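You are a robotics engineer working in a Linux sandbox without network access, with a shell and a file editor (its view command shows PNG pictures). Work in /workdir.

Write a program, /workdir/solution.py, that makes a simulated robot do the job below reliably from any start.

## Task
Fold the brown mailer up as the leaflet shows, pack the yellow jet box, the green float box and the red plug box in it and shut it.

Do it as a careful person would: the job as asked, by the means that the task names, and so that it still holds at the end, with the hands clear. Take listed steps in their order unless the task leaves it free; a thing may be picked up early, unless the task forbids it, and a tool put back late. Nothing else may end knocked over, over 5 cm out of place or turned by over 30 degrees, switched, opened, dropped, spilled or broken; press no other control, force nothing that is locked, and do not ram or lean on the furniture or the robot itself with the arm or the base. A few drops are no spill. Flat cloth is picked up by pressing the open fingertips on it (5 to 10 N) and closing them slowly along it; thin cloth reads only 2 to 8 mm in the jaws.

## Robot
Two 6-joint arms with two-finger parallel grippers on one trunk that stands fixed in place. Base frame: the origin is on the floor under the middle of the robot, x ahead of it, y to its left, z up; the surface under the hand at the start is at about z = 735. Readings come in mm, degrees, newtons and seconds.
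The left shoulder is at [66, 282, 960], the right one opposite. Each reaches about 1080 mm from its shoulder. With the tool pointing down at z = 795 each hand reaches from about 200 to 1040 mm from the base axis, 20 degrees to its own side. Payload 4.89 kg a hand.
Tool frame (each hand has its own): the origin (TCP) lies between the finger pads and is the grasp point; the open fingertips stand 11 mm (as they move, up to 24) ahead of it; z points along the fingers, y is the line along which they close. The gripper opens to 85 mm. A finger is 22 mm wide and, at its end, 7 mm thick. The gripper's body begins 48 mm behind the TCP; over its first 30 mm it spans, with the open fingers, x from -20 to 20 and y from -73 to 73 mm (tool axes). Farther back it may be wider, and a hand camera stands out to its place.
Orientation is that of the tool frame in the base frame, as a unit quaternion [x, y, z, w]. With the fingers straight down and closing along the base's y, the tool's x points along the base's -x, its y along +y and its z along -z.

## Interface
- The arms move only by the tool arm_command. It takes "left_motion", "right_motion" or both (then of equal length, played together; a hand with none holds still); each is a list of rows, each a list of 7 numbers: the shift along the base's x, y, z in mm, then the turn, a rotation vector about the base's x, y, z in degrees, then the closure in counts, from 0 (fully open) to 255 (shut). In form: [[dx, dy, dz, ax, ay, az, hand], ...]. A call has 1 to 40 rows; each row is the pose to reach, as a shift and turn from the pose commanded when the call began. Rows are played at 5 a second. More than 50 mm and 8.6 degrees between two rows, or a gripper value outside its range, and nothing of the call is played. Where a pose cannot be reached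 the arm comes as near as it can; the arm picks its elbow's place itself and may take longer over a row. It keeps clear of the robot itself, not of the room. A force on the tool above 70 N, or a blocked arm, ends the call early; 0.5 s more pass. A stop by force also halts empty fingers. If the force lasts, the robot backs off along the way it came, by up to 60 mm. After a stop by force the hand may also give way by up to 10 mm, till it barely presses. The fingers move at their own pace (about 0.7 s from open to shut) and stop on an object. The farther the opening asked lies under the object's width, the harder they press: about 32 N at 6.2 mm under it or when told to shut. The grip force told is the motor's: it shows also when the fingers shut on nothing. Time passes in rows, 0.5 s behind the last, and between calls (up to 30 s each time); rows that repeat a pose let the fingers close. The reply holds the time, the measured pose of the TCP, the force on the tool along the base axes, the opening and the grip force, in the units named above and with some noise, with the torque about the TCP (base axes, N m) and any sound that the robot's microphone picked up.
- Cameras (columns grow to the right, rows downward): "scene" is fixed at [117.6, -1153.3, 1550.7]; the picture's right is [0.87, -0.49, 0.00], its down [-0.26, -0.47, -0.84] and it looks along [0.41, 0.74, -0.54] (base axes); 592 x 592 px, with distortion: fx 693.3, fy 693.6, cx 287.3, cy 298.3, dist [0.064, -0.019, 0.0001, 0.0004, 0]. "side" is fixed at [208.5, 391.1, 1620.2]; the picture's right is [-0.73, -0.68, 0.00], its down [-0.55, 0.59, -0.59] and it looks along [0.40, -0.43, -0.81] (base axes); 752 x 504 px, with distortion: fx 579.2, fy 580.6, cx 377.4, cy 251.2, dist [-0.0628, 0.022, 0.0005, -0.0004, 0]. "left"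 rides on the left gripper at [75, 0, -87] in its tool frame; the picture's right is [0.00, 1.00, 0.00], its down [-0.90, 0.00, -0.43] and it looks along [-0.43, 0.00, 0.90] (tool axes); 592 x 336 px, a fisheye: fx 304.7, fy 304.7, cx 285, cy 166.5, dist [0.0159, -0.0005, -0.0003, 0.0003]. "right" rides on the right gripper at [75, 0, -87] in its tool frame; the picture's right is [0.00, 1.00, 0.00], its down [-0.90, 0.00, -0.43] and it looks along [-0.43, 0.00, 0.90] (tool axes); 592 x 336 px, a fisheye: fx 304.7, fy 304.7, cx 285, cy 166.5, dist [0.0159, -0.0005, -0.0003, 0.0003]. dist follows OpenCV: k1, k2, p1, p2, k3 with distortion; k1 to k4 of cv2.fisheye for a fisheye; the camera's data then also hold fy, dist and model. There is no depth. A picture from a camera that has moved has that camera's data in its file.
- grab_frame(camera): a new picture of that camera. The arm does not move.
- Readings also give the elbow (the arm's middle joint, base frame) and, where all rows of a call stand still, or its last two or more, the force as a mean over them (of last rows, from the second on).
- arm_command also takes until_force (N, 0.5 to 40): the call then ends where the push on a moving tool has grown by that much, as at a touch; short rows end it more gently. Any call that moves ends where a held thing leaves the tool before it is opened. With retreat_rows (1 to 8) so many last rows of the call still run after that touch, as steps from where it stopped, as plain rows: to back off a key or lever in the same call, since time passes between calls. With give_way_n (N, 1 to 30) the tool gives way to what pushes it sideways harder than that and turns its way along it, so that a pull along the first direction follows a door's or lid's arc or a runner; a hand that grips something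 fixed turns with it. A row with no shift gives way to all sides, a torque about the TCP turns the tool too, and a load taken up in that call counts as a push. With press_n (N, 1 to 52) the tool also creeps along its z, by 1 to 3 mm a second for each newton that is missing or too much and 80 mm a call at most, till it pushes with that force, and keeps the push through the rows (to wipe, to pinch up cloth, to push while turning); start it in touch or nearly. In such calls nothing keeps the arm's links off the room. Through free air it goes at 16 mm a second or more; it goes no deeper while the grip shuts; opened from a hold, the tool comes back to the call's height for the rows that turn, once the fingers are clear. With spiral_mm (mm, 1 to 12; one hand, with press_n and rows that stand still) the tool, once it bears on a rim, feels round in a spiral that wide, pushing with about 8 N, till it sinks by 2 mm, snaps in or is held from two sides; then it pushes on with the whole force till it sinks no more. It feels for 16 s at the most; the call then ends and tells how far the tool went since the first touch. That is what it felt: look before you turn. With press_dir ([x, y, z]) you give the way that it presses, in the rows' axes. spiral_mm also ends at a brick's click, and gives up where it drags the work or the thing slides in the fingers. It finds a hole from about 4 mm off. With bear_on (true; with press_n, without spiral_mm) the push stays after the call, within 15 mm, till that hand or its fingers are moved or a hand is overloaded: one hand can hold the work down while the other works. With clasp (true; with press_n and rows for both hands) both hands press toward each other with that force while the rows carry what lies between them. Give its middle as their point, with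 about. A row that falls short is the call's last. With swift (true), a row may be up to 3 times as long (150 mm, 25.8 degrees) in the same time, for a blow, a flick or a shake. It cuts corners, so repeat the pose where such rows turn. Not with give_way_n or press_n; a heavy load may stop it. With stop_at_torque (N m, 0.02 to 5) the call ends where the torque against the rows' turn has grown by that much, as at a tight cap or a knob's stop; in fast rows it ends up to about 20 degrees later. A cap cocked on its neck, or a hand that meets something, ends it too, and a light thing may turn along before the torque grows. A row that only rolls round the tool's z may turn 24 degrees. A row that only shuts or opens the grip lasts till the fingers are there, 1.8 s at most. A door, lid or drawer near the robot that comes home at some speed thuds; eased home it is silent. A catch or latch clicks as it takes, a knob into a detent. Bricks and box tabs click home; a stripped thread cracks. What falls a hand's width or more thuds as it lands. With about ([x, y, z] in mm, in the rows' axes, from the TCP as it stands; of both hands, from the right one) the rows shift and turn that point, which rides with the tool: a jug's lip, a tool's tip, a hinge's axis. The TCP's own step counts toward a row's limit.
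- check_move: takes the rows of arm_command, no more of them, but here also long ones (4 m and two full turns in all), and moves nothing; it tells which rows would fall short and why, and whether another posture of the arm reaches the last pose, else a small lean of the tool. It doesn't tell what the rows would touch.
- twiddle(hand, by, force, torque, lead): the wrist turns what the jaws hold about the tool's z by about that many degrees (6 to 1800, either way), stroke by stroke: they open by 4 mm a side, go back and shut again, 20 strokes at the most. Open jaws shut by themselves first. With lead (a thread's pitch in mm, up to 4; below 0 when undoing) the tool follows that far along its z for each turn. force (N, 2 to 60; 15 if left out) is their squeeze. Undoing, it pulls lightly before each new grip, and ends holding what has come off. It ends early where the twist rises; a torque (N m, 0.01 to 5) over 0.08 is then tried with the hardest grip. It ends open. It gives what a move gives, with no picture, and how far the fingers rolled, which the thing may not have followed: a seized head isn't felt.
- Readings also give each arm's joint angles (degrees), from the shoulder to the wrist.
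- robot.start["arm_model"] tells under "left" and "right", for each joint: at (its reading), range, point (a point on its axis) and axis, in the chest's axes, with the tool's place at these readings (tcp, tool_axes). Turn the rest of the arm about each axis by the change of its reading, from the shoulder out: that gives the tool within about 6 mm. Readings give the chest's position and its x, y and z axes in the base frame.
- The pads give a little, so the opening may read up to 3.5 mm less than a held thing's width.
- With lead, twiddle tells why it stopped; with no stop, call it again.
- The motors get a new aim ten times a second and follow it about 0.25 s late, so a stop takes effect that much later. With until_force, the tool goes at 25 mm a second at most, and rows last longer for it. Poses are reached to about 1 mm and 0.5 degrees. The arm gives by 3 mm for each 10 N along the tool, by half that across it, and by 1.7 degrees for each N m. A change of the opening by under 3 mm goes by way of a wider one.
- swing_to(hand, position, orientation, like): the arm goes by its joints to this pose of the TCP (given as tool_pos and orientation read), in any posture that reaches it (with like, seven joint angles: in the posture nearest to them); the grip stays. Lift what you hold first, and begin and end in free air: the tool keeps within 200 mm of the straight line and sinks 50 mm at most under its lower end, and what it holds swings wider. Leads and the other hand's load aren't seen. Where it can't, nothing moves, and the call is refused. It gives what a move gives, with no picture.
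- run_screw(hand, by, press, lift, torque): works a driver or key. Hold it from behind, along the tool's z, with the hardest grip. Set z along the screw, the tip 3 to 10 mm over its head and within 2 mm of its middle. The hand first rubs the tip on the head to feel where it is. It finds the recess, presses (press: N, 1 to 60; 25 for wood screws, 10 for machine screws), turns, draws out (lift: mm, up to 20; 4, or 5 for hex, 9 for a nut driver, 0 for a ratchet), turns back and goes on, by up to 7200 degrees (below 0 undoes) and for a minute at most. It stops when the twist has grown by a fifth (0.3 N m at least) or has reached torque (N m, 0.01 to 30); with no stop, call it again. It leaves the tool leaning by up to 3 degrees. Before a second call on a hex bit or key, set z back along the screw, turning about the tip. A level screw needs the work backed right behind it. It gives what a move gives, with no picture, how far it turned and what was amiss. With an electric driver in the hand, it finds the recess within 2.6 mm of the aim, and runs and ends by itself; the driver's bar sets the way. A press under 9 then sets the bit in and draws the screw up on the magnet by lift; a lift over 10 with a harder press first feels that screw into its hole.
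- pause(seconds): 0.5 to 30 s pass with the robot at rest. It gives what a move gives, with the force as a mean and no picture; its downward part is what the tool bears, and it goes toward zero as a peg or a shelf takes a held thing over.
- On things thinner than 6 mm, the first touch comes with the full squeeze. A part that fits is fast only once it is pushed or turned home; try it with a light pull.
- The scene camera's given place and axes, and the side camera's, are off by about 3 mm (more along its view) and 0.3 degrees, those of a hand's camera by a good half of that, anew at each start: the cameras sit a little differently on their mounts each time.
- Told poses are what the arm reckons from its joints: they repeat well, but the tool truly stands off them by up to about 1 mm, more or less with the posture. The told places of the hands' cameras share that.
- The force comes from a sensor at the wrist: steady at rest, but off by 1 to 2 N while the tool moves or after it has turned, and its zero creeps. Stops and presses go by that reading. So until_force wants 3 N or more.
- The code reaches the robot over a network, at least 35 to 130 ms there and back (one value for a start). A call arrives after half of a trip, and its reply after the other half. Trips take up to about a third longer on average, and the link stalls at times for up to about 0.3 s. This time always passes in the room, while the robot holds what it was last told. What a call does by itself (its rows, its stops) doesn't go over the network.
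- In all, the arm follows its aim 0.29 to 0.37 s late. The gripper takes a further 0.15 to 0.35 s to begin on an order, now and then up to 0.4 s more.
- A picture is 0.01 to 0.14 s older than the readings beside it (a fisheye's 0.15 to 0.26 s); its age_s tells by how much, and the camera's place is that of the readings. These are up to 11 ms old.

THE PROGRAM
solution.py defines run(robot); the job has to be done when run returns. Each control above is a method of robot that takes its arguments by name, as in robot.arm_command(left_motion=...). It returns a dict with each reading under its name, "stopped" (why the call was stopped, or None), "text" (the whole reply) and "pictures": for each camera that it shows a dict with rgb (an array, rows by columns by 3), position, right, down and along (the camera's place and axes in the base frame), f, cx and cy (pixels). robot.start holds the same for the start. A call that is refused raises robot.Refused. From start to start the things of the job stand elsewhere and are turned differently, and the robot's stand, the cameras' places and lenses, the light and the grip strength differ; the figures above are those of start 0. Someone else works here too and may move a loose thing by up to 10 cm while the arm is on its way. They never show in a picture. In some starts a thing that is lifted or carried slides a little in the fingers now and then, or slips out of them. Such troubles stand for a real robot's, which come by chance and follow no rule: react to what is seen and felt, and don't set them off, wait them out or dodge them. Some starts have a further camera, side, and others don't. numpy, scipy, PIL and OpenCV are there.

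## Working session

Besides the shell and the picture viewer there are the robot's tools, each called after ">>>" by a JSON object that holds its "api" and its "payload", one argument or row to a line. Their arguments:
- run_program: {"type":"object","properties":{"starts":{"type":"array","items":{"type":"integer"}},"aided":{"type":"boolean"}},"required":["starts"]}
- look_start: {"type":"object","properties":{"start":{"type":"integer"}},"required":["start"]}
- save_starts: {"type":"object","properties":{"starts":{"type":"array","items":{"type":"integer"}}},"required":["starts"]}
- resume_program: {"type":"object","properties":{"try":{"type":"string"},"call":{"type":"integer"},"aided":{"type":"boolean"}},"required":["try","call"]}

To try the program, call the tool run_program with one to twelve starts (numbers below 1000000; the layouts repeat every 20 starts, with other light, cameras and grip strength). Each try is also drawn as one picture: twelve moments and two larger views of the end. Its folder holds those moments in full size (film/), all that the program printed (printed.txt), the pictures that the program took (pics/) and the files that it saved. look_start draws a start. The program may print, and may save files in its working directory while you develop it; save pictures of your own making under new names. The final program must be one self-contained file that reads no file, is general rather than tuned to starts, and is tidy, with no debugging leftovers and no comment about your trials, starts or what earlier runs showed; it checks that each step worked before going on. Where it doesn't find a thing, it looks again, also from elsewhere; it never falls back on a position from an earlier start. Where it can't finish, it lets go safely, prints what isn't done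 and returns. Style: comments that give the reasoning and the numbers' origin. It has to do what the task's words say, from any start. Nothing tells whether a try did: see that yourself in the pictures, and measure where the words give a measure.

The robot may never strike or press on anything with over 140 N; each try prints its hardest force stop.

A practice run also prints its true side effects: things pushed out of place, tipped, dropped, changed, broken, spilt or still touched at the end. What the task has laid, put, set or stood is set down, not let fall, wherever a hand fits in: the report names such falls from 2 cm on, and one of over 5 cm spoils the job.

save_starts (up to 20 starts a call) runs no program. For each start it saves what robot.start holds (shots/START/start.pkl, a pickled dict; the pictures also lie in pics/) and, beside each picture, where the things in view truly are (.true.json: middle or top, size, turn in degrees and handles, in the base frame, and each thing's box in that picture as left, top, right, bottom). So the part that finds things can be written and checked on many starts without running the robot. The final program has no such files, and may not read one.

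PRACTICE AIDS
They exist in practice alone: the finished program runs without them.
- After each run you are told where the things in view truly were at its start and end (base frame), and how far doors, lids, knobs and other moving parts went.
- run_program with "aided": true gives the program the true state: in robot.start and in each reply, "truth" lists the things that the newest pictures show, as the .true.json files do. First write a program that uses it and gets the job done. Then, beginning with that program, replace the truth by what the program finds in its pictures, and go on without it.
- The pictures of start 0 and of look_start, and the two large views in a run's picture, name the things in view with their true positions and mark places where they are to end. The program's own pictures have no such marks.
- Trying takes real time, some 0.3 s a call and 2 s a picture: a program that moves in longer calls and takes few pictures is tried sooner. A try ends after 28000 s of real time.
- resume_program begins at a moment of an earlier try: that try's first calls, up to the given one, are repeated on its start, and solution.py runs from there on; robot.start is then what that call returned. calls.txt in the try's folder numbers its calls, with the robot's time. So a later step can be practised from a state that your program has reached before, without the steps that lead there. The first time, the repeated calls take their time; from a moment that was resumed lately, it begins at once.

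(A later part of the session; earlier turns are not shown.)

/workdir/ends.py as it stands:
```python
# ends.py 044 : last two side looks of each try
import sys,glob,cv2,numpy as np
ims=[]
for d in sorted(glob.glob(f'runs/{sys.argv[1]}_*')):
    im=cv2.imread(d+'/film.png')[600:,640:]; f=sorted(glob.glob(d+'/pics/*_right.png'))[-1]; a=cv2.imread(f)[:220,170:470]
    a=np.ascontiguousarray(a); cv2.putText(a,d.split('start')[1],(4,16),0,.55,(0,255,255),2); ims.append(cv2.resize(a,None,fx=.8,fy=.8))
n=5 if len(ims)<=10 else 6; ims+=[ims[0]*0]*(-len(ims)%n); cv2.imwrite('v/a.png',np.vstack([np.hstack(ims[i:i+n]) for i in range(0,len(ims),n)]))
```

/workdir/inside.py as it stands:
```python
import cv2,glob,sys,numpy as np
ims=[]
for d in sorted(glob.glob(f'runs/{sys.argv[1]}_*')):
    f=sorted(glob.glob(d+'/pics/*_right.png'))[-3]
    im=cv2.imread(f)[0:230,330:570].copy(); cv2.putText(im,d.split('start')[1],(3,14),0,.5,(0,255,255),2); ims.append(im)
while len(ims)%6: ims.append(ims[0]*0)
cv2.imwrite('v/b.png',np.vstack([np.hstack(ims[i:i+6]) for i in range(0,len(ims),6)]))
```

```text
truly, parts that move: brown mailer right inner wall turns from 90 (shut) to 0 (open) degrees: 0 at the start, 0 to 123.7 on the way, 87.1 at the end; brown mailer left lid wing turns from 90 (shut) to 0 (open) degrees: 0 at the start, 0 to 159.8 on the way, 90.4 at the end; brown mailer left inner wall turns from 90 (shut) to 0 (open) degrees: 0 at the start, 0 to 132.9 on the way, 86.6 at the end; brown mailer right wall top turns from 90 (shut) to 0 (open) degrees: 0 at the start, -0.9 to 92.6 on the way, 92.2 at the end; brown mailer left back ear turns from 90 (shut) to 0 (open) degrees: 0 at the start, -72.3 to 153.4 on the way, 89.5 at the end; brown mailer right outer wall turns from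 90 (shut) to 0 (open) degrees: -0 at the start, -0 to 90.4 on the way, 89.6 at the end; brown mailer left wall top turns from 90 (shut) to 0 (open) degrees: 0 at the start, -0.9 to 93 on the way, 92.7 at the end; brown mailer right front ear turns from 90 (shut) to 0 (open) degrees: -0 at the start, -72.1 to 158.7 on the way, 89.5 at the end
The mailer is folded, packed and shut.

start 8015: the program ran to its end; ended at 601 s after 296 calls; force stops 0; side effects: none; picture: runs/071_start8015/film.png
truly, at the start (base frame, mm): brown mailer middle [600.0, 40.0, 736.0], turned -88.0 degrees; yellow jet box middle [500.0, 207.0, 743.0], turned -21.0 degrees; brown mailer inside top [604.0, 40.0, 738.0], turned -88.0 degrees; green float box middle [718.0, 290.0, 747.0], turned -166.0 degrees; red plug box middle [567.0, -465.0, 746.0], turned -22.0 degrees; brown mailer right inner wall middle [607.0, -152.0, 736.0], turned to 0.0 degrees (shut 90.0, open 0.0); brown mailer left inner wall middle [594.0, 232.0, 736.0], turned to 0.0 degrees (shut 90.0, open 0.0); mailer leaflet middle [837.0, -485.0, 868.0], turned -89.0 degrees; brown mailer right wall top middle [606.0, -117.0, 736.0], turned to 0.0 degrees (shut 90.0, open 0.0); brown mailer left wall top middle [595.0, 196.0, 736.0], turned to 0.0 degrees (shut 90.0, open 0.0); brown mailer left back ear middle [682.0, 151.0, 736.0], turned to 0.0 degrees (shut 90.0, open 0.0); brown mailer left lid wing middle [768.0, 147.0, 736.0], turned to 0.0 degrees (shut 90.0, open 0.0); brown mailer left outer wall middle [596.0, 161.0, 736.0], turned to -0.0 degrees (shut 90.0, open 0.0); brown mailer right outer wall middle [605.0, -81.0, 736.0], turned to -0.0 degrees (shut 90.0, open 0.0); brown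 mailer right back ear middle [689.0, -66.0, 736.0], turned to 0.0 degrees (shut 90.0, open 0.0); brown mailer right front ear middle [519.0, -72.0, 736.0], turned to -0.0 degrees (shut 90.0, open 0.0)
truly, at the end (base frame, mm): brown mailer middle [516.0, -51.0, 736.0], turned -93.0 degrees; yellow jet box middle [518.0, -32.0, 746.0], turned -2.0 degrees; brown mailer inside top [520.0, -51.0, 738.0], turned -93.0 degrees; green float box middle [519.0, -23.0, 767.0], turned 178.0 degrees; red plug box middle [517.0, -82.0, 749.0], turned -3.0 degrees; brown mailer left wall top middle [520.0, 34.0, 801.0], turned to 93.0 degrees (shut 90.0, open 0.0); brown mailer right wall top middle [513.0, -136.0, 801.0], turned to 91.4 degrees (shut 90.0, open 0.0); brown mailer left outer wall middle [520.0, 37.0, 769.0], turned to 89.6 degrees (shut 90.0, open 0.0); brown mailer right outer wall middle [512.0, -140.0, 769.0], turned to 89.6 degrees (shut 90.0, open 0.0); brown mailer right lid wing middle [516.0, -129.0, 775.0], turned to 89.1 degrees (shut 90.0, open 0.0); brown mailer left lid wing middle [523.0, 25.0, 775.0], turned to 90.6 degrees (shut 90.0, open 0.0); brown mailer right front ear middle [482.0, -135.0, 768.0], turned to 89.5 degrees (shut 90.0, open 0.0); brown mailer right inner wall middle [513.0, -133.0, 769.0], turned to 88.0 degrees (shut 90.0, open 0.0); brown mailer left front ear middle [490.0, 35.0, 768.0], turned to 89.5 degrees (shut 90.0, open 0.0); brown mailer left inner wall middle [520.0, 30.0, 769.0], turned to 86.3 degrees (shut 90.0, open 0.0); brown mailer left back ear middle [550.0, 32.0, 768.0], turned to 89.5 degrees (shut 90.0, open 0.0)
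truly, parts that move: brown mailer right inner wall turns from 90 (shut) to 0 (open) degrees: 0 at the start, 0 to 109.5 on the way, 88 at the end; brown mailer left inner wall turns from 90 (shut) to 0 (open) degrees: 0 at the start, 0 to 102.4 on the way, 86.3 at the end; brown mailer right wall top turns from 90 (shut) to 0 (open) degrees: 0 at the start, -1 to 91.6 on the way, 91.4 at the end; brown mailer left wall top turns from 90 (shut) to 0 (open) degrees: 0 at the start, 0 to 94.1 on the way, 93 at the end; brown mailer left back ear turns from 90 (shut) to 0 (open) degrees: 0 at the start, -72.2 to 153.9 on the way, 89.5 at the end; brown mailer left lid wing turns from 90 (shut) to 0 (open) degrees: 0 at the start, 0 to 160.2 on the way, 90.6 at the end; brown mailer left outer wall turns from 90 (shut) to 0 (open) degrees: -0 at the start, -0 to 90.4 on the way, 89.6 at the end; brown mailer right outer wall turns from 90 (shut) to 0 (open) degrees: -0 at the start, -0 to 90.4 on the way, 89.6 at the end
The mailer is folded, packed and shut.
```

```bash
cd /workdir && cmp solution.py bak/solution_071.py && echo same && python3 ends.py 071 && python3 inside.py 071 && ls v/ | head; ls runs | tail -14
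```

```text
same
a.png
b.png
c.png
dry3.txt
leaf.png
m0.png
m1.png
surveys.pkl
070_start7018
070_start7019
071_start6011
071_start6013
071_start8000
071_start8001
071_start8002
071_start8003
071_start8006
071_start8010
071_start8011
071_start8012
071_start8013
071_start8015
```

View /workdir/v/a.png

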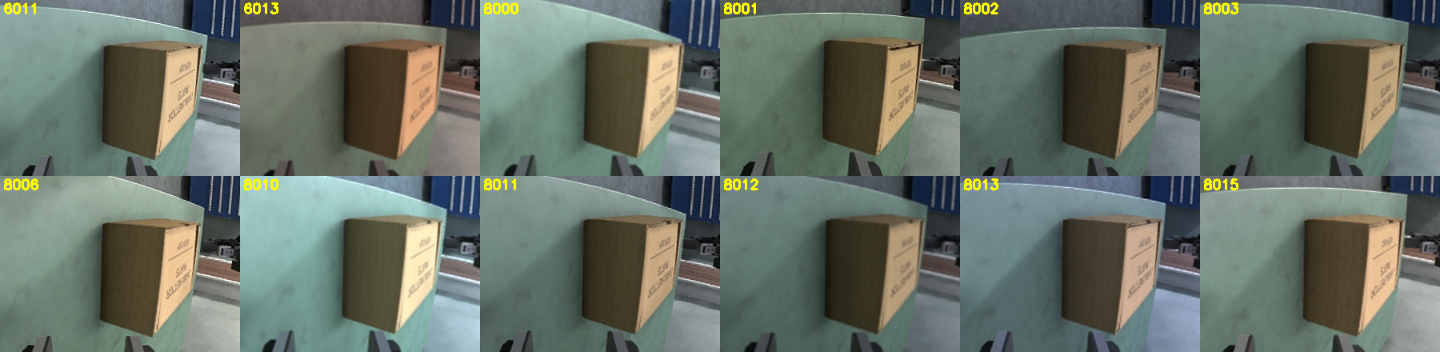

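View /workdir/v/b.png

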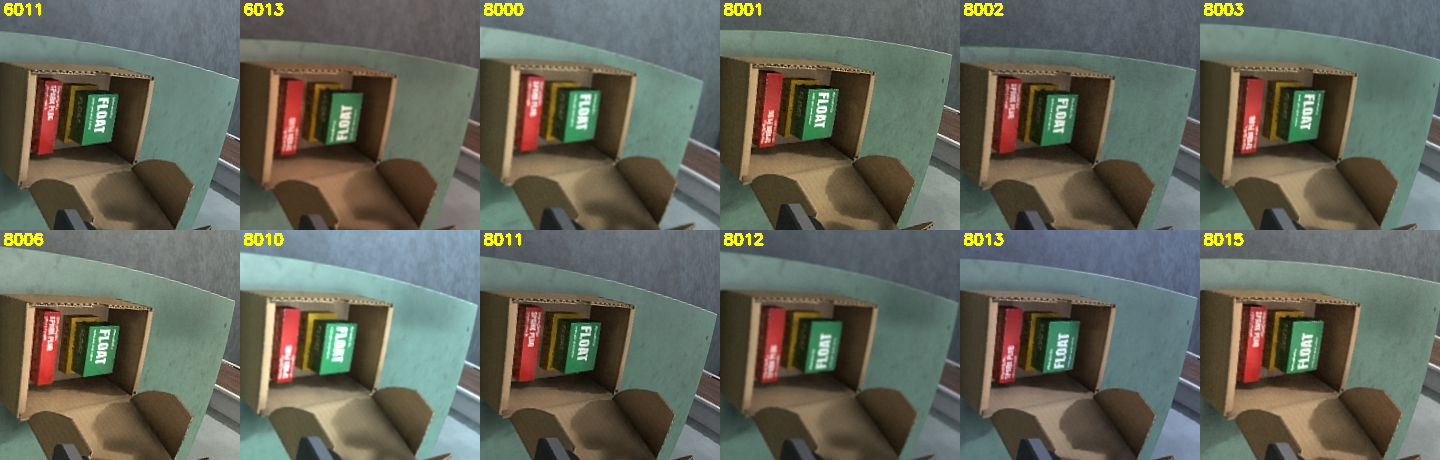

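```bash
cd /workdir && cat runs/071_start8000/printed.txt | head -30; head -80 runs/071_start8000/calls.txt
```

```text
Could not lay the blank ready: a move kept being cut short
The mailer is folded, packed and shut.
1 1.5 s arm_command
2 3.6 s arm_command
3 3.7 s grab_frame
4 3.8 s grab_frame
5 6.3 s arm_command
6 6.4 s grab_frame
7 6.5 s grab_frame
8 9.0 s arm_command
9 11.1 s arm_command
10 11.1 s grab_frame
11 13.2 s arm_command
12 15.5 s arm_command
13 16.8 s arm_command
14 16.9 s grab_frame
15 19.2 s arm_command
16 21.1 s arm_command
17 23.4 s arm_command
18 26.3 s arm_command
19 27.8 s arm_command
20 29.3 s arm_command
21 31.2 s arm_command
22 33.0 s arm_command
23 35.1 s arm_command
24 35.1 s grab_frame
25 37.3 s arm_command
26 39.6 s arm_command
27 40.9 s arm_command
28 40.9 s grab_frame
29 44.2 s arm_command
30 46.5 s arm_command
31 47.8 s arm_command
32 47.9 s grab_frame
33 50.8 s arm_command
34 51.7 s arm_command
35 52.6 s arm_command
36 53.5 s arm_command
37 54.4 s arm_command
38 55.3 s arm_command
39 56.2 s arm_command
40 57.1 s arm_command
41 58.0 s arm_command
42 58.9 s arm_command
43 59.8 s arm_command
44 60.7 s arm_command
45 61.6 s arm_command
46 62.5 s arm_command
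47 63.4 s arm_command
48 64.3 s arm_command
49 65.2 s arm_command
50 66.1 s arm_command
51 67.0 s arm_command
52 67.9 s arm_command
53 68.8 s arm_command
54 69.7 s arm_command
55 70.6 s arm_command
56 71.5 s arm_command
57 72.4 s arm_command
58 73.9 s arm_command
59 75.6 s arm_command
60 77.3 s arm_command
61 78.7 s arm_command
62 80.2 s arm_command
63 81.0 s arm_command
64 86.4 s arm_command
65 87.3 s arm_command
66 89.4 s arm_command
67 89.4 s grab_frame
68 89.5 s grab_frame
69 92.1 s arm_command
70 92.1 s grab_frame
71 92.2 s grab_frame
72 95.1 s arm_command
73 97.2 s arm_command
74 97.2 s grab_frame
75 99.3 s arm_command
76 101.7 s arm_command
77 103.0 s arm_command
78 103.0 s grab_frame
79 105.3 s arm_command
80 107.2 s arm_command
```

```bash
cd /workdir && cat dev/probe.py; sed -n 1,330p src/1_core.py
```

```text
def run(robot):
    print('\n'.join(l for l in robot.start['text'].splitlines() if not l.startswith(('chest','left_elb','right_elb','right_joint','right_ori'))))
    for cam in ('scene','left','right'):
        o = robot.grab_frame(camera=cam)
    print([(t['name'][13:], t['now']) for t in o.get('truth', []) if 'now' in t and 'left' in t['name']], [(t['centre'], t['yaw'], t['tilt']) for t in o.get('truth', []) if t['name']=='brown mailer'])
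"""Fold the brown mailer, pack the three small boxes in it and shut it.

The order is the leaflet's: back and front wall up, the four ears in, the side walls
up and rolled over till their tabs click, then (once packed) wings, tuck and lid.
One hand always holds the card while the other folds, because the blank weighs far
less than its creases push back. A hinged model of the blank is fitted to the hand
cameras' pictures before each step, to aim it, and after it, to check it.

Units are mm, degrees and N. The mailer's own frame has its origin on the table under
the middle of its base: u points to the lid, v to the left, w up. Waypoints are given
in that frame. Those that touch the card follow from the blank's dimensions and the
swing of its panels; those between leave room for the gripper, whose shut fingertips
are 22 x 14 mm and whose body, 48 mm behind the TCP, is 40 x 146 mm.
"""
import re
from collections import namedtuple
from contextlib import suppress
from functools import partial
from itertools import takewhile

import cv2
import numpy as np
from scipy import ndimage
from scipy.spatial.transform import Rotation

LEFT, RIGHT = HANDS = 'left', 'right'
SIGN = {LEFT: 1, RIGHT: -1}
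OTHER = {LEFT: RIGHT, RIGHT: LEFT}
U, V, W = np.eye(3)
TABLE_Z = 735.0     # from the robot's description
OPEN = 85.0


class Setback(Exception):
    """A step did not work out; the message says what was seen or felt."""


# ---------------------------------------------------------------- geometry

def sin(degrees):
    return np.sin(np.radians(degrees))


def cos(degrees):
    return np.cos(np.radians(degrees))


def wrap(degrees, period=360):
    """The equivalent angle that is nearest to zero."""
    return (degrees + period / 2) % period - period / 2


def turn(axis, degrees):
    return Rotation.from_rotvec(np.asarray(axis, float) * degrees, degrees=True).as_matrix()


def turn_between(start, end):
    return Rotation.from_matrix(end @ start.T).as_rotvec(degrees=True)


def tool(side=0, fwd=0, yaw=0):
    """Tool axes: fingers down and closing along v, turned by yaw, the wrist then leaning
    to the left by side and toward the robot by fwd."""
    return turn(V, -fwd) @ turn(U, -side) @ turn(W, yaw) @ np.diag([-1.0, 1.0, -1.0])


def tip_ahead(gap):
    """How far the fingertips stand ahead of the TCP: they swing on 57.5 mm links, from
    11 mm when open to 24 mm when shut."""
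    return np.sqrt(57.5 ** 2 - (gap / 2 - 5.6) ** 2) - 33.2


def tip_reach(axes, direction):
    """How far the corner of the shut fingertips (22 x 14 mm) stands out in a direction."""
    return 11 * abs(direction @ axes[:, 0]) + 7 * abs(direction @ axes[:, 1])


# The blank, measured in rectified hand-camera pictures. It hinges about its mid-plane.
CARD = 3.0
HALF = CARD / 2
BASE_U, BASE_V, WALL, LID, TUCK = 54.0, 88.2, 65.0, 104.5, 58.8
EAR_V, WING_V, RIDGE_V = 85.2, 77.3, 156.6      # creases of ears and wings, middle of a wall top
RIM = 68.0                                      # height of the folded walls
Panel = namedtuple('Panel', 'parent hinge axis outline')


def blank_panels():
    """The flat blank's panels, parents first; a positive angle folds toward the shut box."""
    def both_sides(points):
        return points + [(u, -v) for u, v in reversed(points)]

    panels = {
        'base': Panel(None, None, None, both_sides([(-54, 88.2), (54, 88.2)])),
        'front': Panel('base', (-54, 0), V, both_sides(
            [(-54, 85.2), (-119.2, 85.2), (-119.2, 10.5), (-110, 5)])),
        'back': Panel('base', (54, 0), -V, both_sides([(54, 85.2), (119, 85.2)])),
        'lid': Panel('back', (119, 0), -V, both_sides([(119, 77.3), (223.5, 77.3)])),
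        'tuck': Panel('lid', (223.5, 0), -V, both_sides(
            [(223.5, 72.5), (258, 72.5), (275, 65), (282.3, 48)]))}
    ear = [(57.3, 85.2), (117, 85.2), (115.5, 110), (101.4, 134.7), (61, 134.7), (57.3, 131)]
    wing = [(122, 77.3), (217, 77.3), (197.5, 133), (166, 133), (150, 122), (136, 110),
            (129, 99.5), (124, 89)]
    for side, s in SIGN.items():
        for name, parent, outline in (
                ('front ear', 'front', [(-u, v) for u, v in ear]),
                ('back ear', 'back', ear),
                ('wing', 'lid', wing),
                ('outer', 'base', [(-55.3, 88.2), (55.3, 88.2), (55.3, 153.2), (-55.3, 153.2)]),
                ('top', f'{side} outer', [(-51, 153.2), (51, 153.2), (51, 160), (-51, 160)]),
                ('inner', f'{side} top', [(-51, 160), (51, 160), (48, 223), (38.5, 223), (38.5, 226),
                                          (18.5, 226), (18.5, 223), (-18.5, 223), (-18.5, 226),
                                          (-38.5, 226), (-38.5, 223), (-48, 223)])):
            panels[f'{side} {name}'] = Panel(parent, (0, s * outline[0][1]), s * U,
                                             [(u, s * v) for u, v in outline])
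    return panels


def along_outline(outline, step):
    """Points about `step` apart round a polygon, and the direction of the edge at each."""
    corners = np.c_[outline, np.zeros(len(outline))]
    points, directions = [], []
    for a, b in zip(corners, np.roll(corners, -1, axis=0)):
        length = np.linalg.norm(b - a)
        count = int(np.ceil(length / step))
        points += list(np.linspace(a, b, count, endpoint=False))
        directions += [(b - a) / length] * count
    return np.array(points), np.array(directions)


PANELS = blank_panels()
CREASES = list(PANELS)[1:]      # each is named after the panel that hangs on it
EDGES = {name: along_outline(panel.outline, 6) for name, panel in PANELS.items()}
EDGE_PANEL = np.concatenate([[name] * len(points) for name, (points, _) in EDGES.items()])


def to_base(state, points):
    """Mailer frame to base frame. A state holds x, y, yaw and each crease's angle."""
    return np.asarray(points, float) @ turn(W, state['yaw']).T + [state['x'], state['y'], TABLE_Z]


def card_edges(state):
    """For every edge point of the folded model, in the base frame: where it is on the outer
    face, where on the inner face, and the edge's direction."""
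    placed, rows = {}, []
    for name, panel in PANELS.items():
        if panel.parent is None:
            axes, origin = turn(W, state['yaw']), to_base(state, [0, 0, 0])
        else:
            axes, origin = placed[panel.parent]
            fold, hinge = turn(panel.axis, state.get(name, 0)), np.array([*panel.hinge, HALF])
            axes, origin = axes @ fold, origin + axes @ (hinge - fold @ hinge)
        placed[name] = axes, origin
        points, directions = EDGES[name]
        outer = points @ axes.T + origin
        rows.append([outer, outer + CARD * axes[:, 2], directions @ axes.T])
    return np.concatenate(rows, axis=1)


# ---------------------------------------------------------------- motion

# A TCP pose with the fingers' opening; pace, if given, caps the mm per row on the way to it.
Pose = namedtuple('Pose', 'place axes gap pace', defaults=[None])


class Arms:
    """Plays paths of absolute poses and keeps track of the pose last commanded."""

    def __init__(self, robot):
        self.robot = robot
        self.reply = robot.start
        self.aim = {hand: self.measured(hand) for hand in HANDS}
        self.clicks = 0

    def measured(self, hand):
        return Pose(np.array(self.reply[f'{hand}_tool_pos'], float),
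                    Rotation.from_quat(self.reply[f'{hand}_orientation']).as_matrix(),
                    min(self.reply[f'{hand}_opening'], OPEN))

    def held_back(self, hand):
        """How far the tool stands off its aim. The arm gives about 0.4 mm per N, and unlike
        the force sensor this has no zero that drifts."""
        return self.measured(hand).place - self.aim[hand].place

    def settle(self, hand):
        """In free air a hand is within 1 mm of its aim; else track of the aim was lost in a stop."""
        if np.linalg.norm(self.held_back(hand)) > 1.2:
            self.aim[hand] = self.measured(hand)._replace(gap=self.aim[hand].gap)

    def _rows(self, paths, pace, swing):
        """Cuts the paths into rows, so that both hands pass their n-th poses together."""
        rows = {hand: [self.aim[hand]] for hand in paths}
        for index in range(max(map(len, paths.values()))):
            legs = {hand: (rows[hand][-1], path[min(index, len(path) - 1)])
                    for hand, path in paths.items()}
            count = max(max(np.linalg.norm(b.place - a.place) / (b.pace or pace),
                            np.linalg.norm(turn_between(a.axes, b.axes)) / swing, 1)
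                        for a, b in legs.values())
            for hand, (a, b) in legs.items():
                spin = turn_between(a.axes, b.axes)
                rows[hand] += [Pose(a.place + part * (b.place - a.place), turn(spin, part) @ a.axes, b.gap)
                               for part in np.linspace(0, 1, int(np.ceil(count)) + 1)[1:]]
        return {hand: hand_rows[1:] for hand, hand_rows in rows.items()}

    def _send(self, rows, options):
        """Plays the rows in one call and returns how many of them are done with. A row that is
        out of reach ends the call, and that hand's aim becomes the pose it got to."""
        motions = {f'{hand}_motion': [np.r_[row.place - self.aim[hand].place,
                                            turn_between(self.aim[hand].axes, row.axes),
                                            255 * (1 - np.clip(row.gap / OPEN, 0, 1))].tolist()
                                      for row in hand_rows] for hand, hand_rows in rows.items()}
        try:
            self.reply = self.robot.arm_command(**motions, **options)
        except self.robot.Refused as refusal:
            raise Setback(f'a move was refused ({refusal})') from refusal
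        text = self.reply['text']
        self.clicks += sum(line.count('click') for line in text.splitlines() if line.startswith('heard'))
        short = dict(re.findall(r'(left|right) hand out of reach.*?(\d+)', text))
        played = min(map(int, short.values()), default=max(map(len, rows.values())))
        self.aim.update({hand: hand_rows[played - 1] for hand, hand_rows in rows.items()})
        for hand in HANDS if self.reply['stopped'] else short:
            self.aim[hand] = self.measured(hand)._replace(gap=self.aim[hand].gap)
        return played

    def move(self, paths, pace=40, swing=8, dwell=0, laden=False, **options):
        """Runs {hand: pose or poses} at no more than pace mm and swing degrees a row, then stays
        for dwell rows; the robot allows 50 mm, 8.6 degrees and 40 rows a call. With until_force it
        returns whether it touched. Any other stop is a Setback, as is losing a load when laden."""
        rows = self._rows({hand: path if isinstance(path, list) else [path]
                           for hand, path in paths.items()}, pace, swing)
        rows = {hand: hand_rows + hand_rows[-1:] * dwell for hand, hand_rows in rows.items()}
        for _ in range(25):
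            before = dict(self.aim)
            done = self._send({hand: hand_rows[:40] for hand, hand_rows in rows.items()}, options)
            stop = self.reply['stopped'] or ''
            if 'left the tool' in stop and not laden:
                # Card that gives way between the fingers is reported so too. Go on from the nearest
                # row (a radian counting as 200 mm) and restore the holding hand's press.
                count = max(map(len, rows.values()))
                rows = {hand: rows.get(hand, [before[hand]] * count) for hand in HANDS}
                done = np.argmin(np.sum([[np.linalg.norm(row.place - self.aim[hand].place)
                                          + 200 * np.linalg.norm(row.axes - self.aim[hand].axes)
                                          for row in rows[hand][:40]] for hand in HANDS], axis=0))
            elif 'force' in stop and 'until_force' in options:
                return True
            elif stop:
                raise Setback(stop)
            rows = {hand: hand_rows[done:] for hand, hand_rows in rows.items()}
            if not any(rows.values()):
                return False
            rows = self._rows(rows, 45, 8.3)
        raise Setback('a move kept being cut short')
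```

```bash
cd /workdir && ls runs/071_start8000 runs/071_start8000/pics | head -40; sed -n 1,260p src/3_job.py
```

```text
runs/071_start8000:
calls.txt
film
film.png
pics
printed.txt
solution.py

runs/071_start8000/pics:
000_left.json
000_left.png
000_right.json
000_right.png
000_scene.json
000_scene.png
000_side.json
000_side.png
003_left.json
003_left.png
004_right.json
004_right.png
007_left.json
007_left.png
008_right.json
008_right.png
011_left.json
011_left.png
016_left.json
016_left.png
029_left.json
029_left.png
034_left.json
034_left.png
039_left.json
039_left.png
081_left.json
081_left.png
082_right.json
082_right.png
085_left.json

# ---------------------------------------------------------------- hands and eyes

SHUT_TIP = (0, 0, tip_ahead(0))
ABOVE_ALL = 300     # fingertips this high clear the leaflet (265) and the upright lid (230)


def frame(x, y, yaw=0):
    """A frame on the table, in the form of the mailer's state."""
    return {'x': x, 'y': y, 'yaw': yaw}


def pad(gap, side):
    """The end of the inner face of the finger on the tool's +y or -y side."""
    return 0, side * gap / 2, tip_ahead(gap)


class Bench:
    """The robot, and what it knows of the table, the mailer and the small boxes."""

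    def __init__(self, robot):
        self.robot, self.arms = robot, Arms(robot)
        self.move = self.arms.move
        self.colours = {}                   # the table's colour in each hand's camera
        self.state = {}                     # the mailer's pose and angles
        self.table = self.leaflet = None    # their cells in the plan
        self.spots = {}                     # roughly where each small box lies
        self.views = []                     # the latest look at the mailer
        self.holder = RIGHT                 # the hand that lets go last
        self.locked = set()                 # the side walls whose tabs have clicked
        self.packed = {}                    # v of each small box that has gone inside
        self.attempt = 0                    # of the current step

    def pose(self, point, axes, gap=0, at=SHUT_TIP, pace=None, within=None):
        """The pose with the tool's point `at` on a point of the mailer's frame, or of another."""
        within = within or self.state
        axes = turn(W, within['yaw']) @ axes
        return Pose(to_base(within, point) - axes @ at, axes, gap, pace)

    def lifted(self, hand, by, gap=None):
        """The hand's present aim, so much higher and perhaps with another opening."""
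        aim = self.arms.aim[hand]
        return Pose(aim.place + by * W, aim.axes, aim.gap if gap is None else gap)

    def overhead(self, hand):
        return self.lifted(hand, max(TABLE_Z + ABOVE_ALL + SHUT_TIP[2] - self.arms.aim[hand].place[2], 0))

    def home(self, hand):
        """Beside the mailer and clear of its flaps, with all of it in the hand's camera."""
        return self.pose([-10, SIGN[hand] * 195, 185], tool(SIGN[hand] * 18), OPEN)

    def near_hand(self):
        """It reaches beyond the mailer best, while the other has more room in front of it."""
        return LEFT if self.state['y'] > 0 else RIGHT

    def view(self, camera):
        view = View(camera, self.robot.grab_frame(camera=camera)['pictures'][camera], self.colours.get(camera))
        self.colours[camera] = view.table_colour
        return view

    def views_from(self, paths):
        """The hands' pictures from the ends of these paths; two rows let the picture catch up."""
        self.move(paths, dwell=2)
        for hand in paths:
            self.arms.settle(hand)
        return [self.view(hand) for hand in paths]

    def look(self, expected, poses=None):
        """Takes both hands home, or to these poses, and fits the model to what they see."""
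        poses = poses or {hand: self.home(hand) for hand in HANDS}
        self.views = self.views_from(poses)
        try:
            self.state = fit_mailer(self.views, self.state, expected)
        except Setback:     # from higher up the cameras take in more of the table
            self.views = self.views_from({hand: self.overhead(hand) for hand in HANDS})
            self.state = fit_mailer(self.views, self.state, expected)
            self.move(poses)

    def spot(self, name, views):
        """Notes where the views show a small box. False if they don't."""
        spot = spot_item(views, name, self.table)
        if spot is not None:
            self.spots[name] = spot
        return spot is not None

    def beside_mailer(self, name):
        """A small box's (u, v)."""
        return (self.spots[name] - [self.state['x'], self.state['y']]) @ turn(W, self.state['yaw'])[:2, :2]

    def require(self, crease, least, most):
        """The limits are the angles from which the next steps can still go on."""
        if not least <= self.state[crease] <= most:
            raise Setback(f'the {crease} crease stands at {self.state[crease]:.0f} degrees')

    def pinch_card(self, hand, what):
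        """Shuts the fingers and makes sure that they hold one layer of the 3 mm card."""
        self.move({hand: self.lifted(hand, 0, 0)})
        if not 1.5 < self.arms.measured(hand).gap < 5:
            raise Setback(f'the fingers measure {self.arms.measured(hand).gap:.1f} mm, not {what}')

    def let_go(self):
        """Frees the folding hand before the holding one, or a loaded flap would flick the blank away."""
        for hand in (OTHER[self.holder], self.holder):
            now = self.arms.measured(hand)
            if 15 < self.arms.aim[hand].gap < now.gap - 3:      # a held box is set down first
                self.move({hand: self.lifted(hand, TABLE_Z + 20 - now.place[2])}, pace=5, until_force=6)
            free = self.arms.measured(hand)._replace(gap=min(now.gap + 20, OPEN))
            self.move({hand: free}, dwell=2)
            with suppress(Setback):     # it may be at the end of its reach
                self.move({hand: free._replace(place=free.place - 60 * free.axes[:, 2])}, pace=15)
                self.move({hand: self.overhead(hand)})
        if self.state:
            square = {**self.state, 'yaw': 0}
            self.move({hand: self.pose([-10, s * 215, ABOVE_ALL], tool(), OPEN, within=square)
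                       for hand, s in SIGN.items()})


def landing(b, point, axes, depth=12, gap=0, within=None):
    """A path that sets the fingertips on flat card and aims `depth` into it. The arm gives
    3 mm for each 10 N; faster than 4 mm a row it would strike with over 70 N."""
    corner = tip_reach(axes, W) if gap == 0 else 11 * abs(axes[2, 0])
    return [b.pose([*point, CARD + corner + above], axes, gap, pad(gap, 0), pace, within)
            for above, pace in ((45, None), (14, None), (4, 6), (-depth, 4))]


# ---------------------------------------------------------------- the small boxes

def scan_table(b):
    """Pictures of the whole table from above, from farther out on each new attempt."""
    b.move({hand: b.overhead(hand) for hand in HANDS})
    return [view for x in (700, 450) for view in b.views_from(
        {hand: b.pose([x, s * (230 + 70 * (b.attempt % 3)), 370], tool(), OPEN, within=frame(0, 0))
         for hand, s in SIGN.items()})]


def aim_at_item(b, hand, name, gap):
    """Hovers over a small box, then turned with it and just above it, until two looks agree on its
    frame: it may be moved while the hand is on its way."""
    item, low = frame(*b.spots[name]), False
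    for _ in range(6):
        hover = b.arms.aim[hand] if low else b.pose([0, 0, 130], tool(), OPEN, within=item)
        view, = b.views_from({hand: hover})
        found = fit_item(view, b.state, name, b.spots[name]) if b.spot(name, [view]) else None
        if found is None:
            item, low = frame(*b.spots[name]), False
            continue
        moved = np.linalg.norm(found[:2] - [item['x'], item['y']])
        item = frame(*found[:2], item['yaw'] + wrap(found[2] - item['yaw'], 180))
        if low and moved < 8:
            return item
        b.move({hand: carrying(b, name, [0, 0, 70], item, gap)})
        low = not b.move({hand: carrying(b, name, [0, 0, 30], item, gap)}, pace=5, until_force=8)
    raise Setback(f'the {name} is not where it was last seen')


def carrying(b, name, point, within=None, gap=None, pace=None):
    """The pose that holds a small box by its top 16 mm, with the middle of its bottom at `point`.
    Asked to 5 mm under its width, the jaws press with about 20 N; their full squeeze can crush it."""
    _, width, height = ITEMS[name]
    return b.pose(point, tool(), gap or width - 5, (0, 0, tip_ahead(width) + max(4, height - 16)), pace, within)


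def holds(b, hand, name):
    """The pads give, so a held box may read up to 3.5 mm narrower than it is."""
    return -3.5 < b.arms.measured(hand).gap - ITEMS[name][1] < 3


def pick(b, hand, name):
    """Finds a small box on the table, grips it across its width and returns the frame where it lies."""
    gap = ITEMS[name][1] + 30
    item = aim_at_item(b, hand, name, gap)
    if b.move({hand: [carrying(b, name, [0, 0, w], item, gap) for w in (25, 0)]}, pace=5, until_force=8):
        raise Setback(f'the fingers met something on their way round the {name}')
    b.move({hand: carrying(b, name, [0, 0, 0], item)}, dwell=2)
    if not holds(b, hand, name):
        raise Setback(f'the fingers measure {b.arms.measured(hand).gap:.1f} mm, not the {name}')
    return item


def set_down(b, hand, name, point, within=None):
    """Lowers the held box till it bears at `point` and frees it. False if it bears so much
    higher that the lid would not shut over it."""
    if not holds(b, hand, name):
        raise Setback(f'the {name} slipped out of the fingers')
    rest = carrying(b, name, point, within)
    b.move({hand: rest._replace(place=rest.place - 3 * W)}, pace=4, laden=True, until_force=6)
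    if b.arms.measured(hand).place[2] > rest.place[2] + WALL - point[2] - ITEMS[name][2]:
        return False
    b.move({hand: b.lifted(hand, 0, ITEMS[name][1] + 7)}, dwell=1)      # no wider than the mailer has room for
    b.move({hand: b.lifted(hand, 90 - point[2])}, pace=25)
    return True


def hand_for(b, name):
    """The hand on a small box's side of the mailer."""
    return LEFT if b.spots[name][1] > b.state['y'] else RIGHT


def room_round(cells):
    """Each plan cell's distance from the nearest of these."""
    return CELL * ndimage.distance_transform_edt(~cells)


def park(b, name, room):
    """Moves a small box to the nearest place within easy reach that has room for it and for the
    open gripper, which stands out 73 mm. `room` is the distance from the blank's way."""
    hand = hand_for(b, name)
    reach = np.linalg.norm(PLAN[..., :2] - [66, SIGN[hand] * 282], axis=2)      # from the shoulder
    free = (room > 100) & (room_round(~b.table) > 85) & (room_round(b.leaflet) > 85) & (reach < 810)
    for other, spot in b.spots.items():
        free &= (other == name) | (np.linalg.norm(PLAN[..., :2] - spot, axis=2) > 115)
    if not free.any():
        raise Setback(f'there is no free place for the {name}')
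    places = PLAN[free][:, :2]
    place = places[np.linalg.norm(places - b.spots[name], axis=1).argmin()]
    aside = 280 + max(-SIGN[hand] * place[1], 0)        # the other arm makes way if the place is on its side
    b.move({OTHER[hand]: b.pose([500, -SIGN[hand] * aside, ABOVE_ALL], tool(), OPEN, within=frame(0, 0)),
            hand: b.pose([*b.spots[name], ABOVE_ALL], tool(), OPEN, within=frame(0, 0))})
    item = pick(b, hand, name)
    b.move({hand: [carrying(b, name, [0, 0, 35], within) for within in (item, frame(*place))]}, pace=25, laden=True)
    if not set_down(b, hand, name, [0, 0, 0], frame(*place)):
        raise Setback(f'something lies under the {name}')
    b.spots[name] = place
    b.move({hand: b.overhead(hand)})


# ---------------------------------------------------------------- laying the blank ready

MIDDLE = 45     # u of the middle of the smallest circle round the blank; its radius is 245


def survey(b):
    """Finds the blank, the table, the leaflet and the small boxes afresh."""
    b.colours.clear()
    views = scan_table(b)
    b.state = fit_outline(views, find_blank(views), frame(30, 30, 10))
    if misfit(views, b.state) > 0.15:
        raise Setback('the flat blank was not found')
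    b.table, b.leaflet = find_table(views, b.state)
    for name in ITEMS:
        if not b.spot(name, views):
            raise Setback(f'the {name} was not found')


def drag_path(b):
    """Frames of the blank's middle on its way to the folding place: lid away from the robot, front
    wall over the table's edge, and a hand's room beside the leaflet. While it is still turned
    it keeps farther from both, by its circle's radius."""
    table = PLAN[b.table]
    edge, beside = table[:, 0].min(), PLAN[b.leaflet][:, 1].max(initial=table[:, 1].mean() - 200)
    yaw = wrap(b.state['yaw'])
    # On a far table the work is kept nearer to its edge and to the left shoulder, within reach.
    inset = np.interp(edge, [380, 560], [100, 78])
    aside = np.clip(np.interp(edge, [420, 530], [-100, 120]) - beside, 225, 320)
    turning = [(edge + np.interp(abs(a), [0, 60], [MIDDLE + inset, 235]),
                beside + np.interp(abs(a), [0, 60], [aside, max(aside, 275)]), a)
               for a in np.linspace(yaw, 0, int(abs(yaw) / 3) + 2)]
    shifting = np.linspace([*to_base(b.state, MIDDLE * U)[:2], yaw], turning[0], 20, endpoint=False)
    return [frame(*row) for row in (*shifting, *turning)]
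```

```bash
cd /workdir && cp dev/probe.py solution.py && sed -n 260,340p src/3_job.py
```

```text
def blank_at(middle, aside=0):
    return frame(*to_base(middle, [-MIDDLE, aside, 0])[:2], middle['yaw'])


def drag(b, path):
    """Slides the blank along the path under two fingertips, one on the base and one on the lid.
    It follows by half to three quarters, so a stroke ends before a finger slips onto a crease."""
    yaw = path[0]['yaw']
    points = {hand: [(171 if (yaw > 0) == (hand == LEFT) else 0) - MIDDLE, s * 35 * cos(yaw), 0]
              for hand, s in SIGN.items()}
    stroke = list(takewhile(lambda middle: all(
        np.linalg.norm(to_base(middle, point) - to_base(path[0], point)) < 80 for point in points.values()), path))
    presses = {hand: [landing(b, [0, 0], tool(s * 15, 8), 4,
                              within=frame(*to_base(middle, points[hand])[:2], (middle['yaw'] - yaw) / 2))
                      for middle in stroke] for hand, s in SIGN.items()}
    b.move({hand: presses[hand][0] for hand in HANDS})
    b.move({hand: [presses[hand][k][-1] for k in (len(stroke) * 3 // 4, -1)] for hand in HANDS}, pace=10, dwell=1)
    b.move({hand: b.lifted(hand, 40) for hand in HANDS}, pace=20)


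def lay_ready(b):
    """Drags the blank to the folding place, first parking the small boxes that it would meet or
    that lie where the hands will work low, up to 45 mm beyond the side flaps. A box reaches 45 mm
    from its middle, which is known to about 20 mm."""
    survey(b)
    for _ in range(25):
        path = drag_path(b)
        if np.linalg.norm(to_base(path[0], 0 * U) - to_base(path[-1], 0 * U)) < 10 and abs(path[0]['yaw']) < 3:
            return calibrate(b)
        swept = [blank_at(middle) for middle in path] + [blank_at(path[-1], v) for v in (-45, 45)]
        room = room_round(np.any([footprint(state) for state in swept], axis=0))
        in_the_way = [name for name, spot in b.spots.items() if sample(room, plan_cells([spot])) < 65]
        for name in in_the_way:
            park(b, name, room)
        if not in_the_way:
            drag(b, path)
        over = frame(*np.mean([[middle['x'], middle['y']] for middle in path], axis=0))
        views = b.views_from({hand: b.pose([-20, s * 140, ABOVE_ALL], tool(s * 5), OPEN, within=over)
                              for hand, s in SIGN.items()})
        b.state = fit_outline(views, find_blank(views), frame(30, 30, 10))
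        for name in ITEMS:
            b.spot(name, views)
    raise Setback('the blank does not follow the fingers')


def calibrate(b):
    """Finds each hand camera's error on its mount (stated as about 1.5 mm and 0.2 degrees): it
    turns with the wrist, while the blank lies still."""
    views = [view for yaw, u, height in ((80, -20, 240), (-90, 20, 150)) for view in b.views_from(
        {hand: b.pose([u, s * 160, height], tool(s * 5, 0, s * yaw), OPEN) for hand, s in SIGN.items()})]
    views += b.views_from({hand: b.home(hand) for hand in HANDS})
    mounts = {(hand, k): 1.5 if k < 3 else 0.2 for hand in HANDS for k in range(6)}
    b.state = fit_outline(views, b.state, {**frame(10, 10, 3), 'front': 2, **mounts})
    if max(misfit([view], b.state) for view in views) > 0.1:
        raise Setback('the blank did not lie still')


# ---------------------------------------------------------------- holding the mailer

def hold_side_flap(b):
    """Two spread fingertips on a flat side flap, out of the way of the walls' swing."""
    s = SIGN[b.holder]
    return landing(b, [0, s * 172], tool(s * 25, 0, -s * 90), gap=65)


def hold_front_wall(b, hand):
    """Pinches the standing front wall near its end and presses it onto the table with about 12 N."""
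    s, b.holder = SIGN[hand], hand
    b.move({hand: [b.pose([-BASE_U, s * 48, w], tool(s * 12, 0, -s * 90), 30, pace=pace)
                   for w, pace in ((100, None), (42, 20))]})
    b.pinch_card(hand, 'the front wall')
    b.move({hand: b.lifted(hand, -4)}, pace=2)


def free_front_wall(b, hand):
    """Takes the press off first, then opens and rises over the wall."""
    for by, gap in ((4, 0), (0, 30), (55, 30)):
        b.move({hand: b.lifted(hand, by, gap)})
```

>>> {"api": "resume_program", "payload": {
  "try": "071_start8000",
  "call": 35
}}

```text
start 8000: the program ran to its end; ended at 53 s after 3 calls; force stops 0; side effects: none; picture: runs/072_start8000/film.png
truly, at the start (base frame, mm): brown mailer middle [636.0, -62.0, 736.0], turned -79.0 degrees; yellow jet box middle [610.0, 318.0, 743.0], turned 139.0 degrees; brown mailer inside top [640.0, -62.0, 738.0], turned -79.0 degrees; green float box middle [765.0, 219.0, 747.0], turned -18.0 degrees; red plug box middle [721.0, -391.0, 746.0], turned 62.0 degrees; mailer leaflet middle [903.0, -438.0, 868.0], turned -84.0 degrees; brown mailer left inner wall middle [601.0, 127.0, 736.0], turned to 0.0 degrees (shut 90.0, open 0.0); brown mailer left wall top middle [607.0, 92.0, 736.0], turned to 0.0 degrees (shut 90.0, open 0.0); brown mailer right inner wall middle [671.0, -251.0, 736.0], turned to 0.0 degrees (shut 90.0, open 0.0); brown mailer left outer wall middle [614.0, 57.0, 736.0], turned to -0.0 degrees (shut 90.0, open 0.0); brown mailer left back ear middle [700.0, 60.0, 736.0], turned to 0.0 degrees (shut 90.0, open 0.0); brown mailer right wall top middle [664.0, -217.0, 736.0], turned to 0.0 degrees (shut 90.0, open 0.0); brown mailer left front ear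 middle [532.0, 29.0, 736.0], turned to -0.0 degrees (shut 90.0, open 0.0); brown mailer left lid wing middle [786.0, 68.0, 736.0], turned to 0.0 degrees (shut 90.0, open 0.0); brown mailer right outer wall middle [658.0, -181.0, 736.0], turned to -0.0 degrees (shut 90.0, open 0.0); brown mailer right back ear middle [739.0, -154.0, 736.0], turned to 0.0 degrees (shut 90.0, open 0.0)
truly, at the end (base frame, mm): brown mailer middle [636.0, -62.0, 736.0], turned -79.0 degrees; yellow jet box middle [744.0, 369.0, 743.0], turned 180.0 degrees; brown mailer inside top [640.0, -62.0, 738.0], turned -79.0 degrees; green float box middle [713.0, 296.0, 747.0], turned -17.0 degrees; red plug box middle [721.0, -391.0, 746.0], turned 62.0 degrees; brown mailer left inner wall middle [601.0, 127.0, 736.0], turned to 0.0 degrees (shut 90.0, open 0.0); brown mailer left wall top middle [607.0, 92.0, 736.0], turned to 0.0 degrees (shut 90.0, open 0.0); brown mailer left back ear middle [700.0, 60.0, 736.0], turned to 0.0 degrees (shut 90.0, open 0.0); brown mailer left lid wing middle [786.0, 68.0, 736.0], turned to 0.0 degrees (shut 90.0, open 0.0); brown mailer left outer wall middle [614.0, 57.0, 736.0], turned to -0.0 degrees (shut 90.0, open 0.0); brown mailer left front ear middle [532.0, 29.0, 736.0], turned to -0.0 degrees (shut 90.0, open 0.0); brown mailer right front ear middle [572.0, -185.0, 736.0], turned to -0.0 degrees (shut 90.0, open 0.0); brown mailer lid middle [804.0, -31.0, 736.0], turned to -0.0 degrees (shut 90.0, open 0.0); brown mailer back wall middle [721.0, -46.0, 736.0], turned to -0.0 degrees (shut 90.0, open 0.0); brown mailer tuck flap middle [884.0, -16.0, 736.0], turned to -0.0 degrees (shut 90.0, open 0.0); brown mailer right inner wall middle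 [671.0, -251.0, 736.0], turned to 0.0 degrees (shut 90.0, open 0.0)
truly, parts that move: brown mailer left inner wall turns from 90 (shut) to 0 (open) degrees: 0 at the start, 0 to 0 on the way, 0 at the end; brown mailer left wall top turns from 90 (shut) to 0 (open) degrees: 0 at the start, 0 to 0 on the way, 0 at the end; brown mailer right inner wall turns from 90 (shut) to 0 (open) degrees: 0 at the start, 0 to 0 on the way, 0 at the end; brown mailer left outer wall turns from 90 (shut) to 0 (open) degrees: -0 at the start, -0 to -0 on the way, -0 at the end; brown mailer left back ear turns from 90 (shut) to 0 (open) degrees: 0 at the start, 0 to 0 on the way, 0 at the end; brown mailer right wall top turns from 90 (shut) to 0 (open) degrees: 0 at the start, 0 to 0 on the way, 0 at the end; brown mailer left front ear turns from 90 (shut) to 0 (open) degrees: -0 at the start, -0 to -0 on the way, -0 at the end; brown mailer left lid wing turns from 90 (shut) to 0 (open) degrees: 0 at the start, 0 to 0 on the way, 0 at the end
t: 52.6
left_tool_pos: [713.1, 294.3, 824.4]
left_orientation: [0.999, 0.047, -0.002, -0.006]
left_wrist_force: [1.6, -1.4, 1.0]
left_wrist_torque: [0.2, 0.24, 0.03]
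left_opening: 80.0
left_grasp_force: 0.1
left_joint angles: [-0.5, 35.0, 0.0, 93.0, 127.8, 90.7, -175.0]
left hand out of reach, approached as far as the arm can: row 1 (row 1: joint 6 at its end (1 is at the shoulder); short by 3.0 mm and 7.0 degrees)
right_tool_pos: [499.6, -280.0, 1058.6]
right_wrist_force: [-0.1, 0.0, 0.1]
right_wrist_torque: [0.0, -0.02, 0.01]
right_opening: 85.1
right_grasp_force: 0.1
left joints allow a turn about the tool's z of: [0.0, -350.0]
[] []
```

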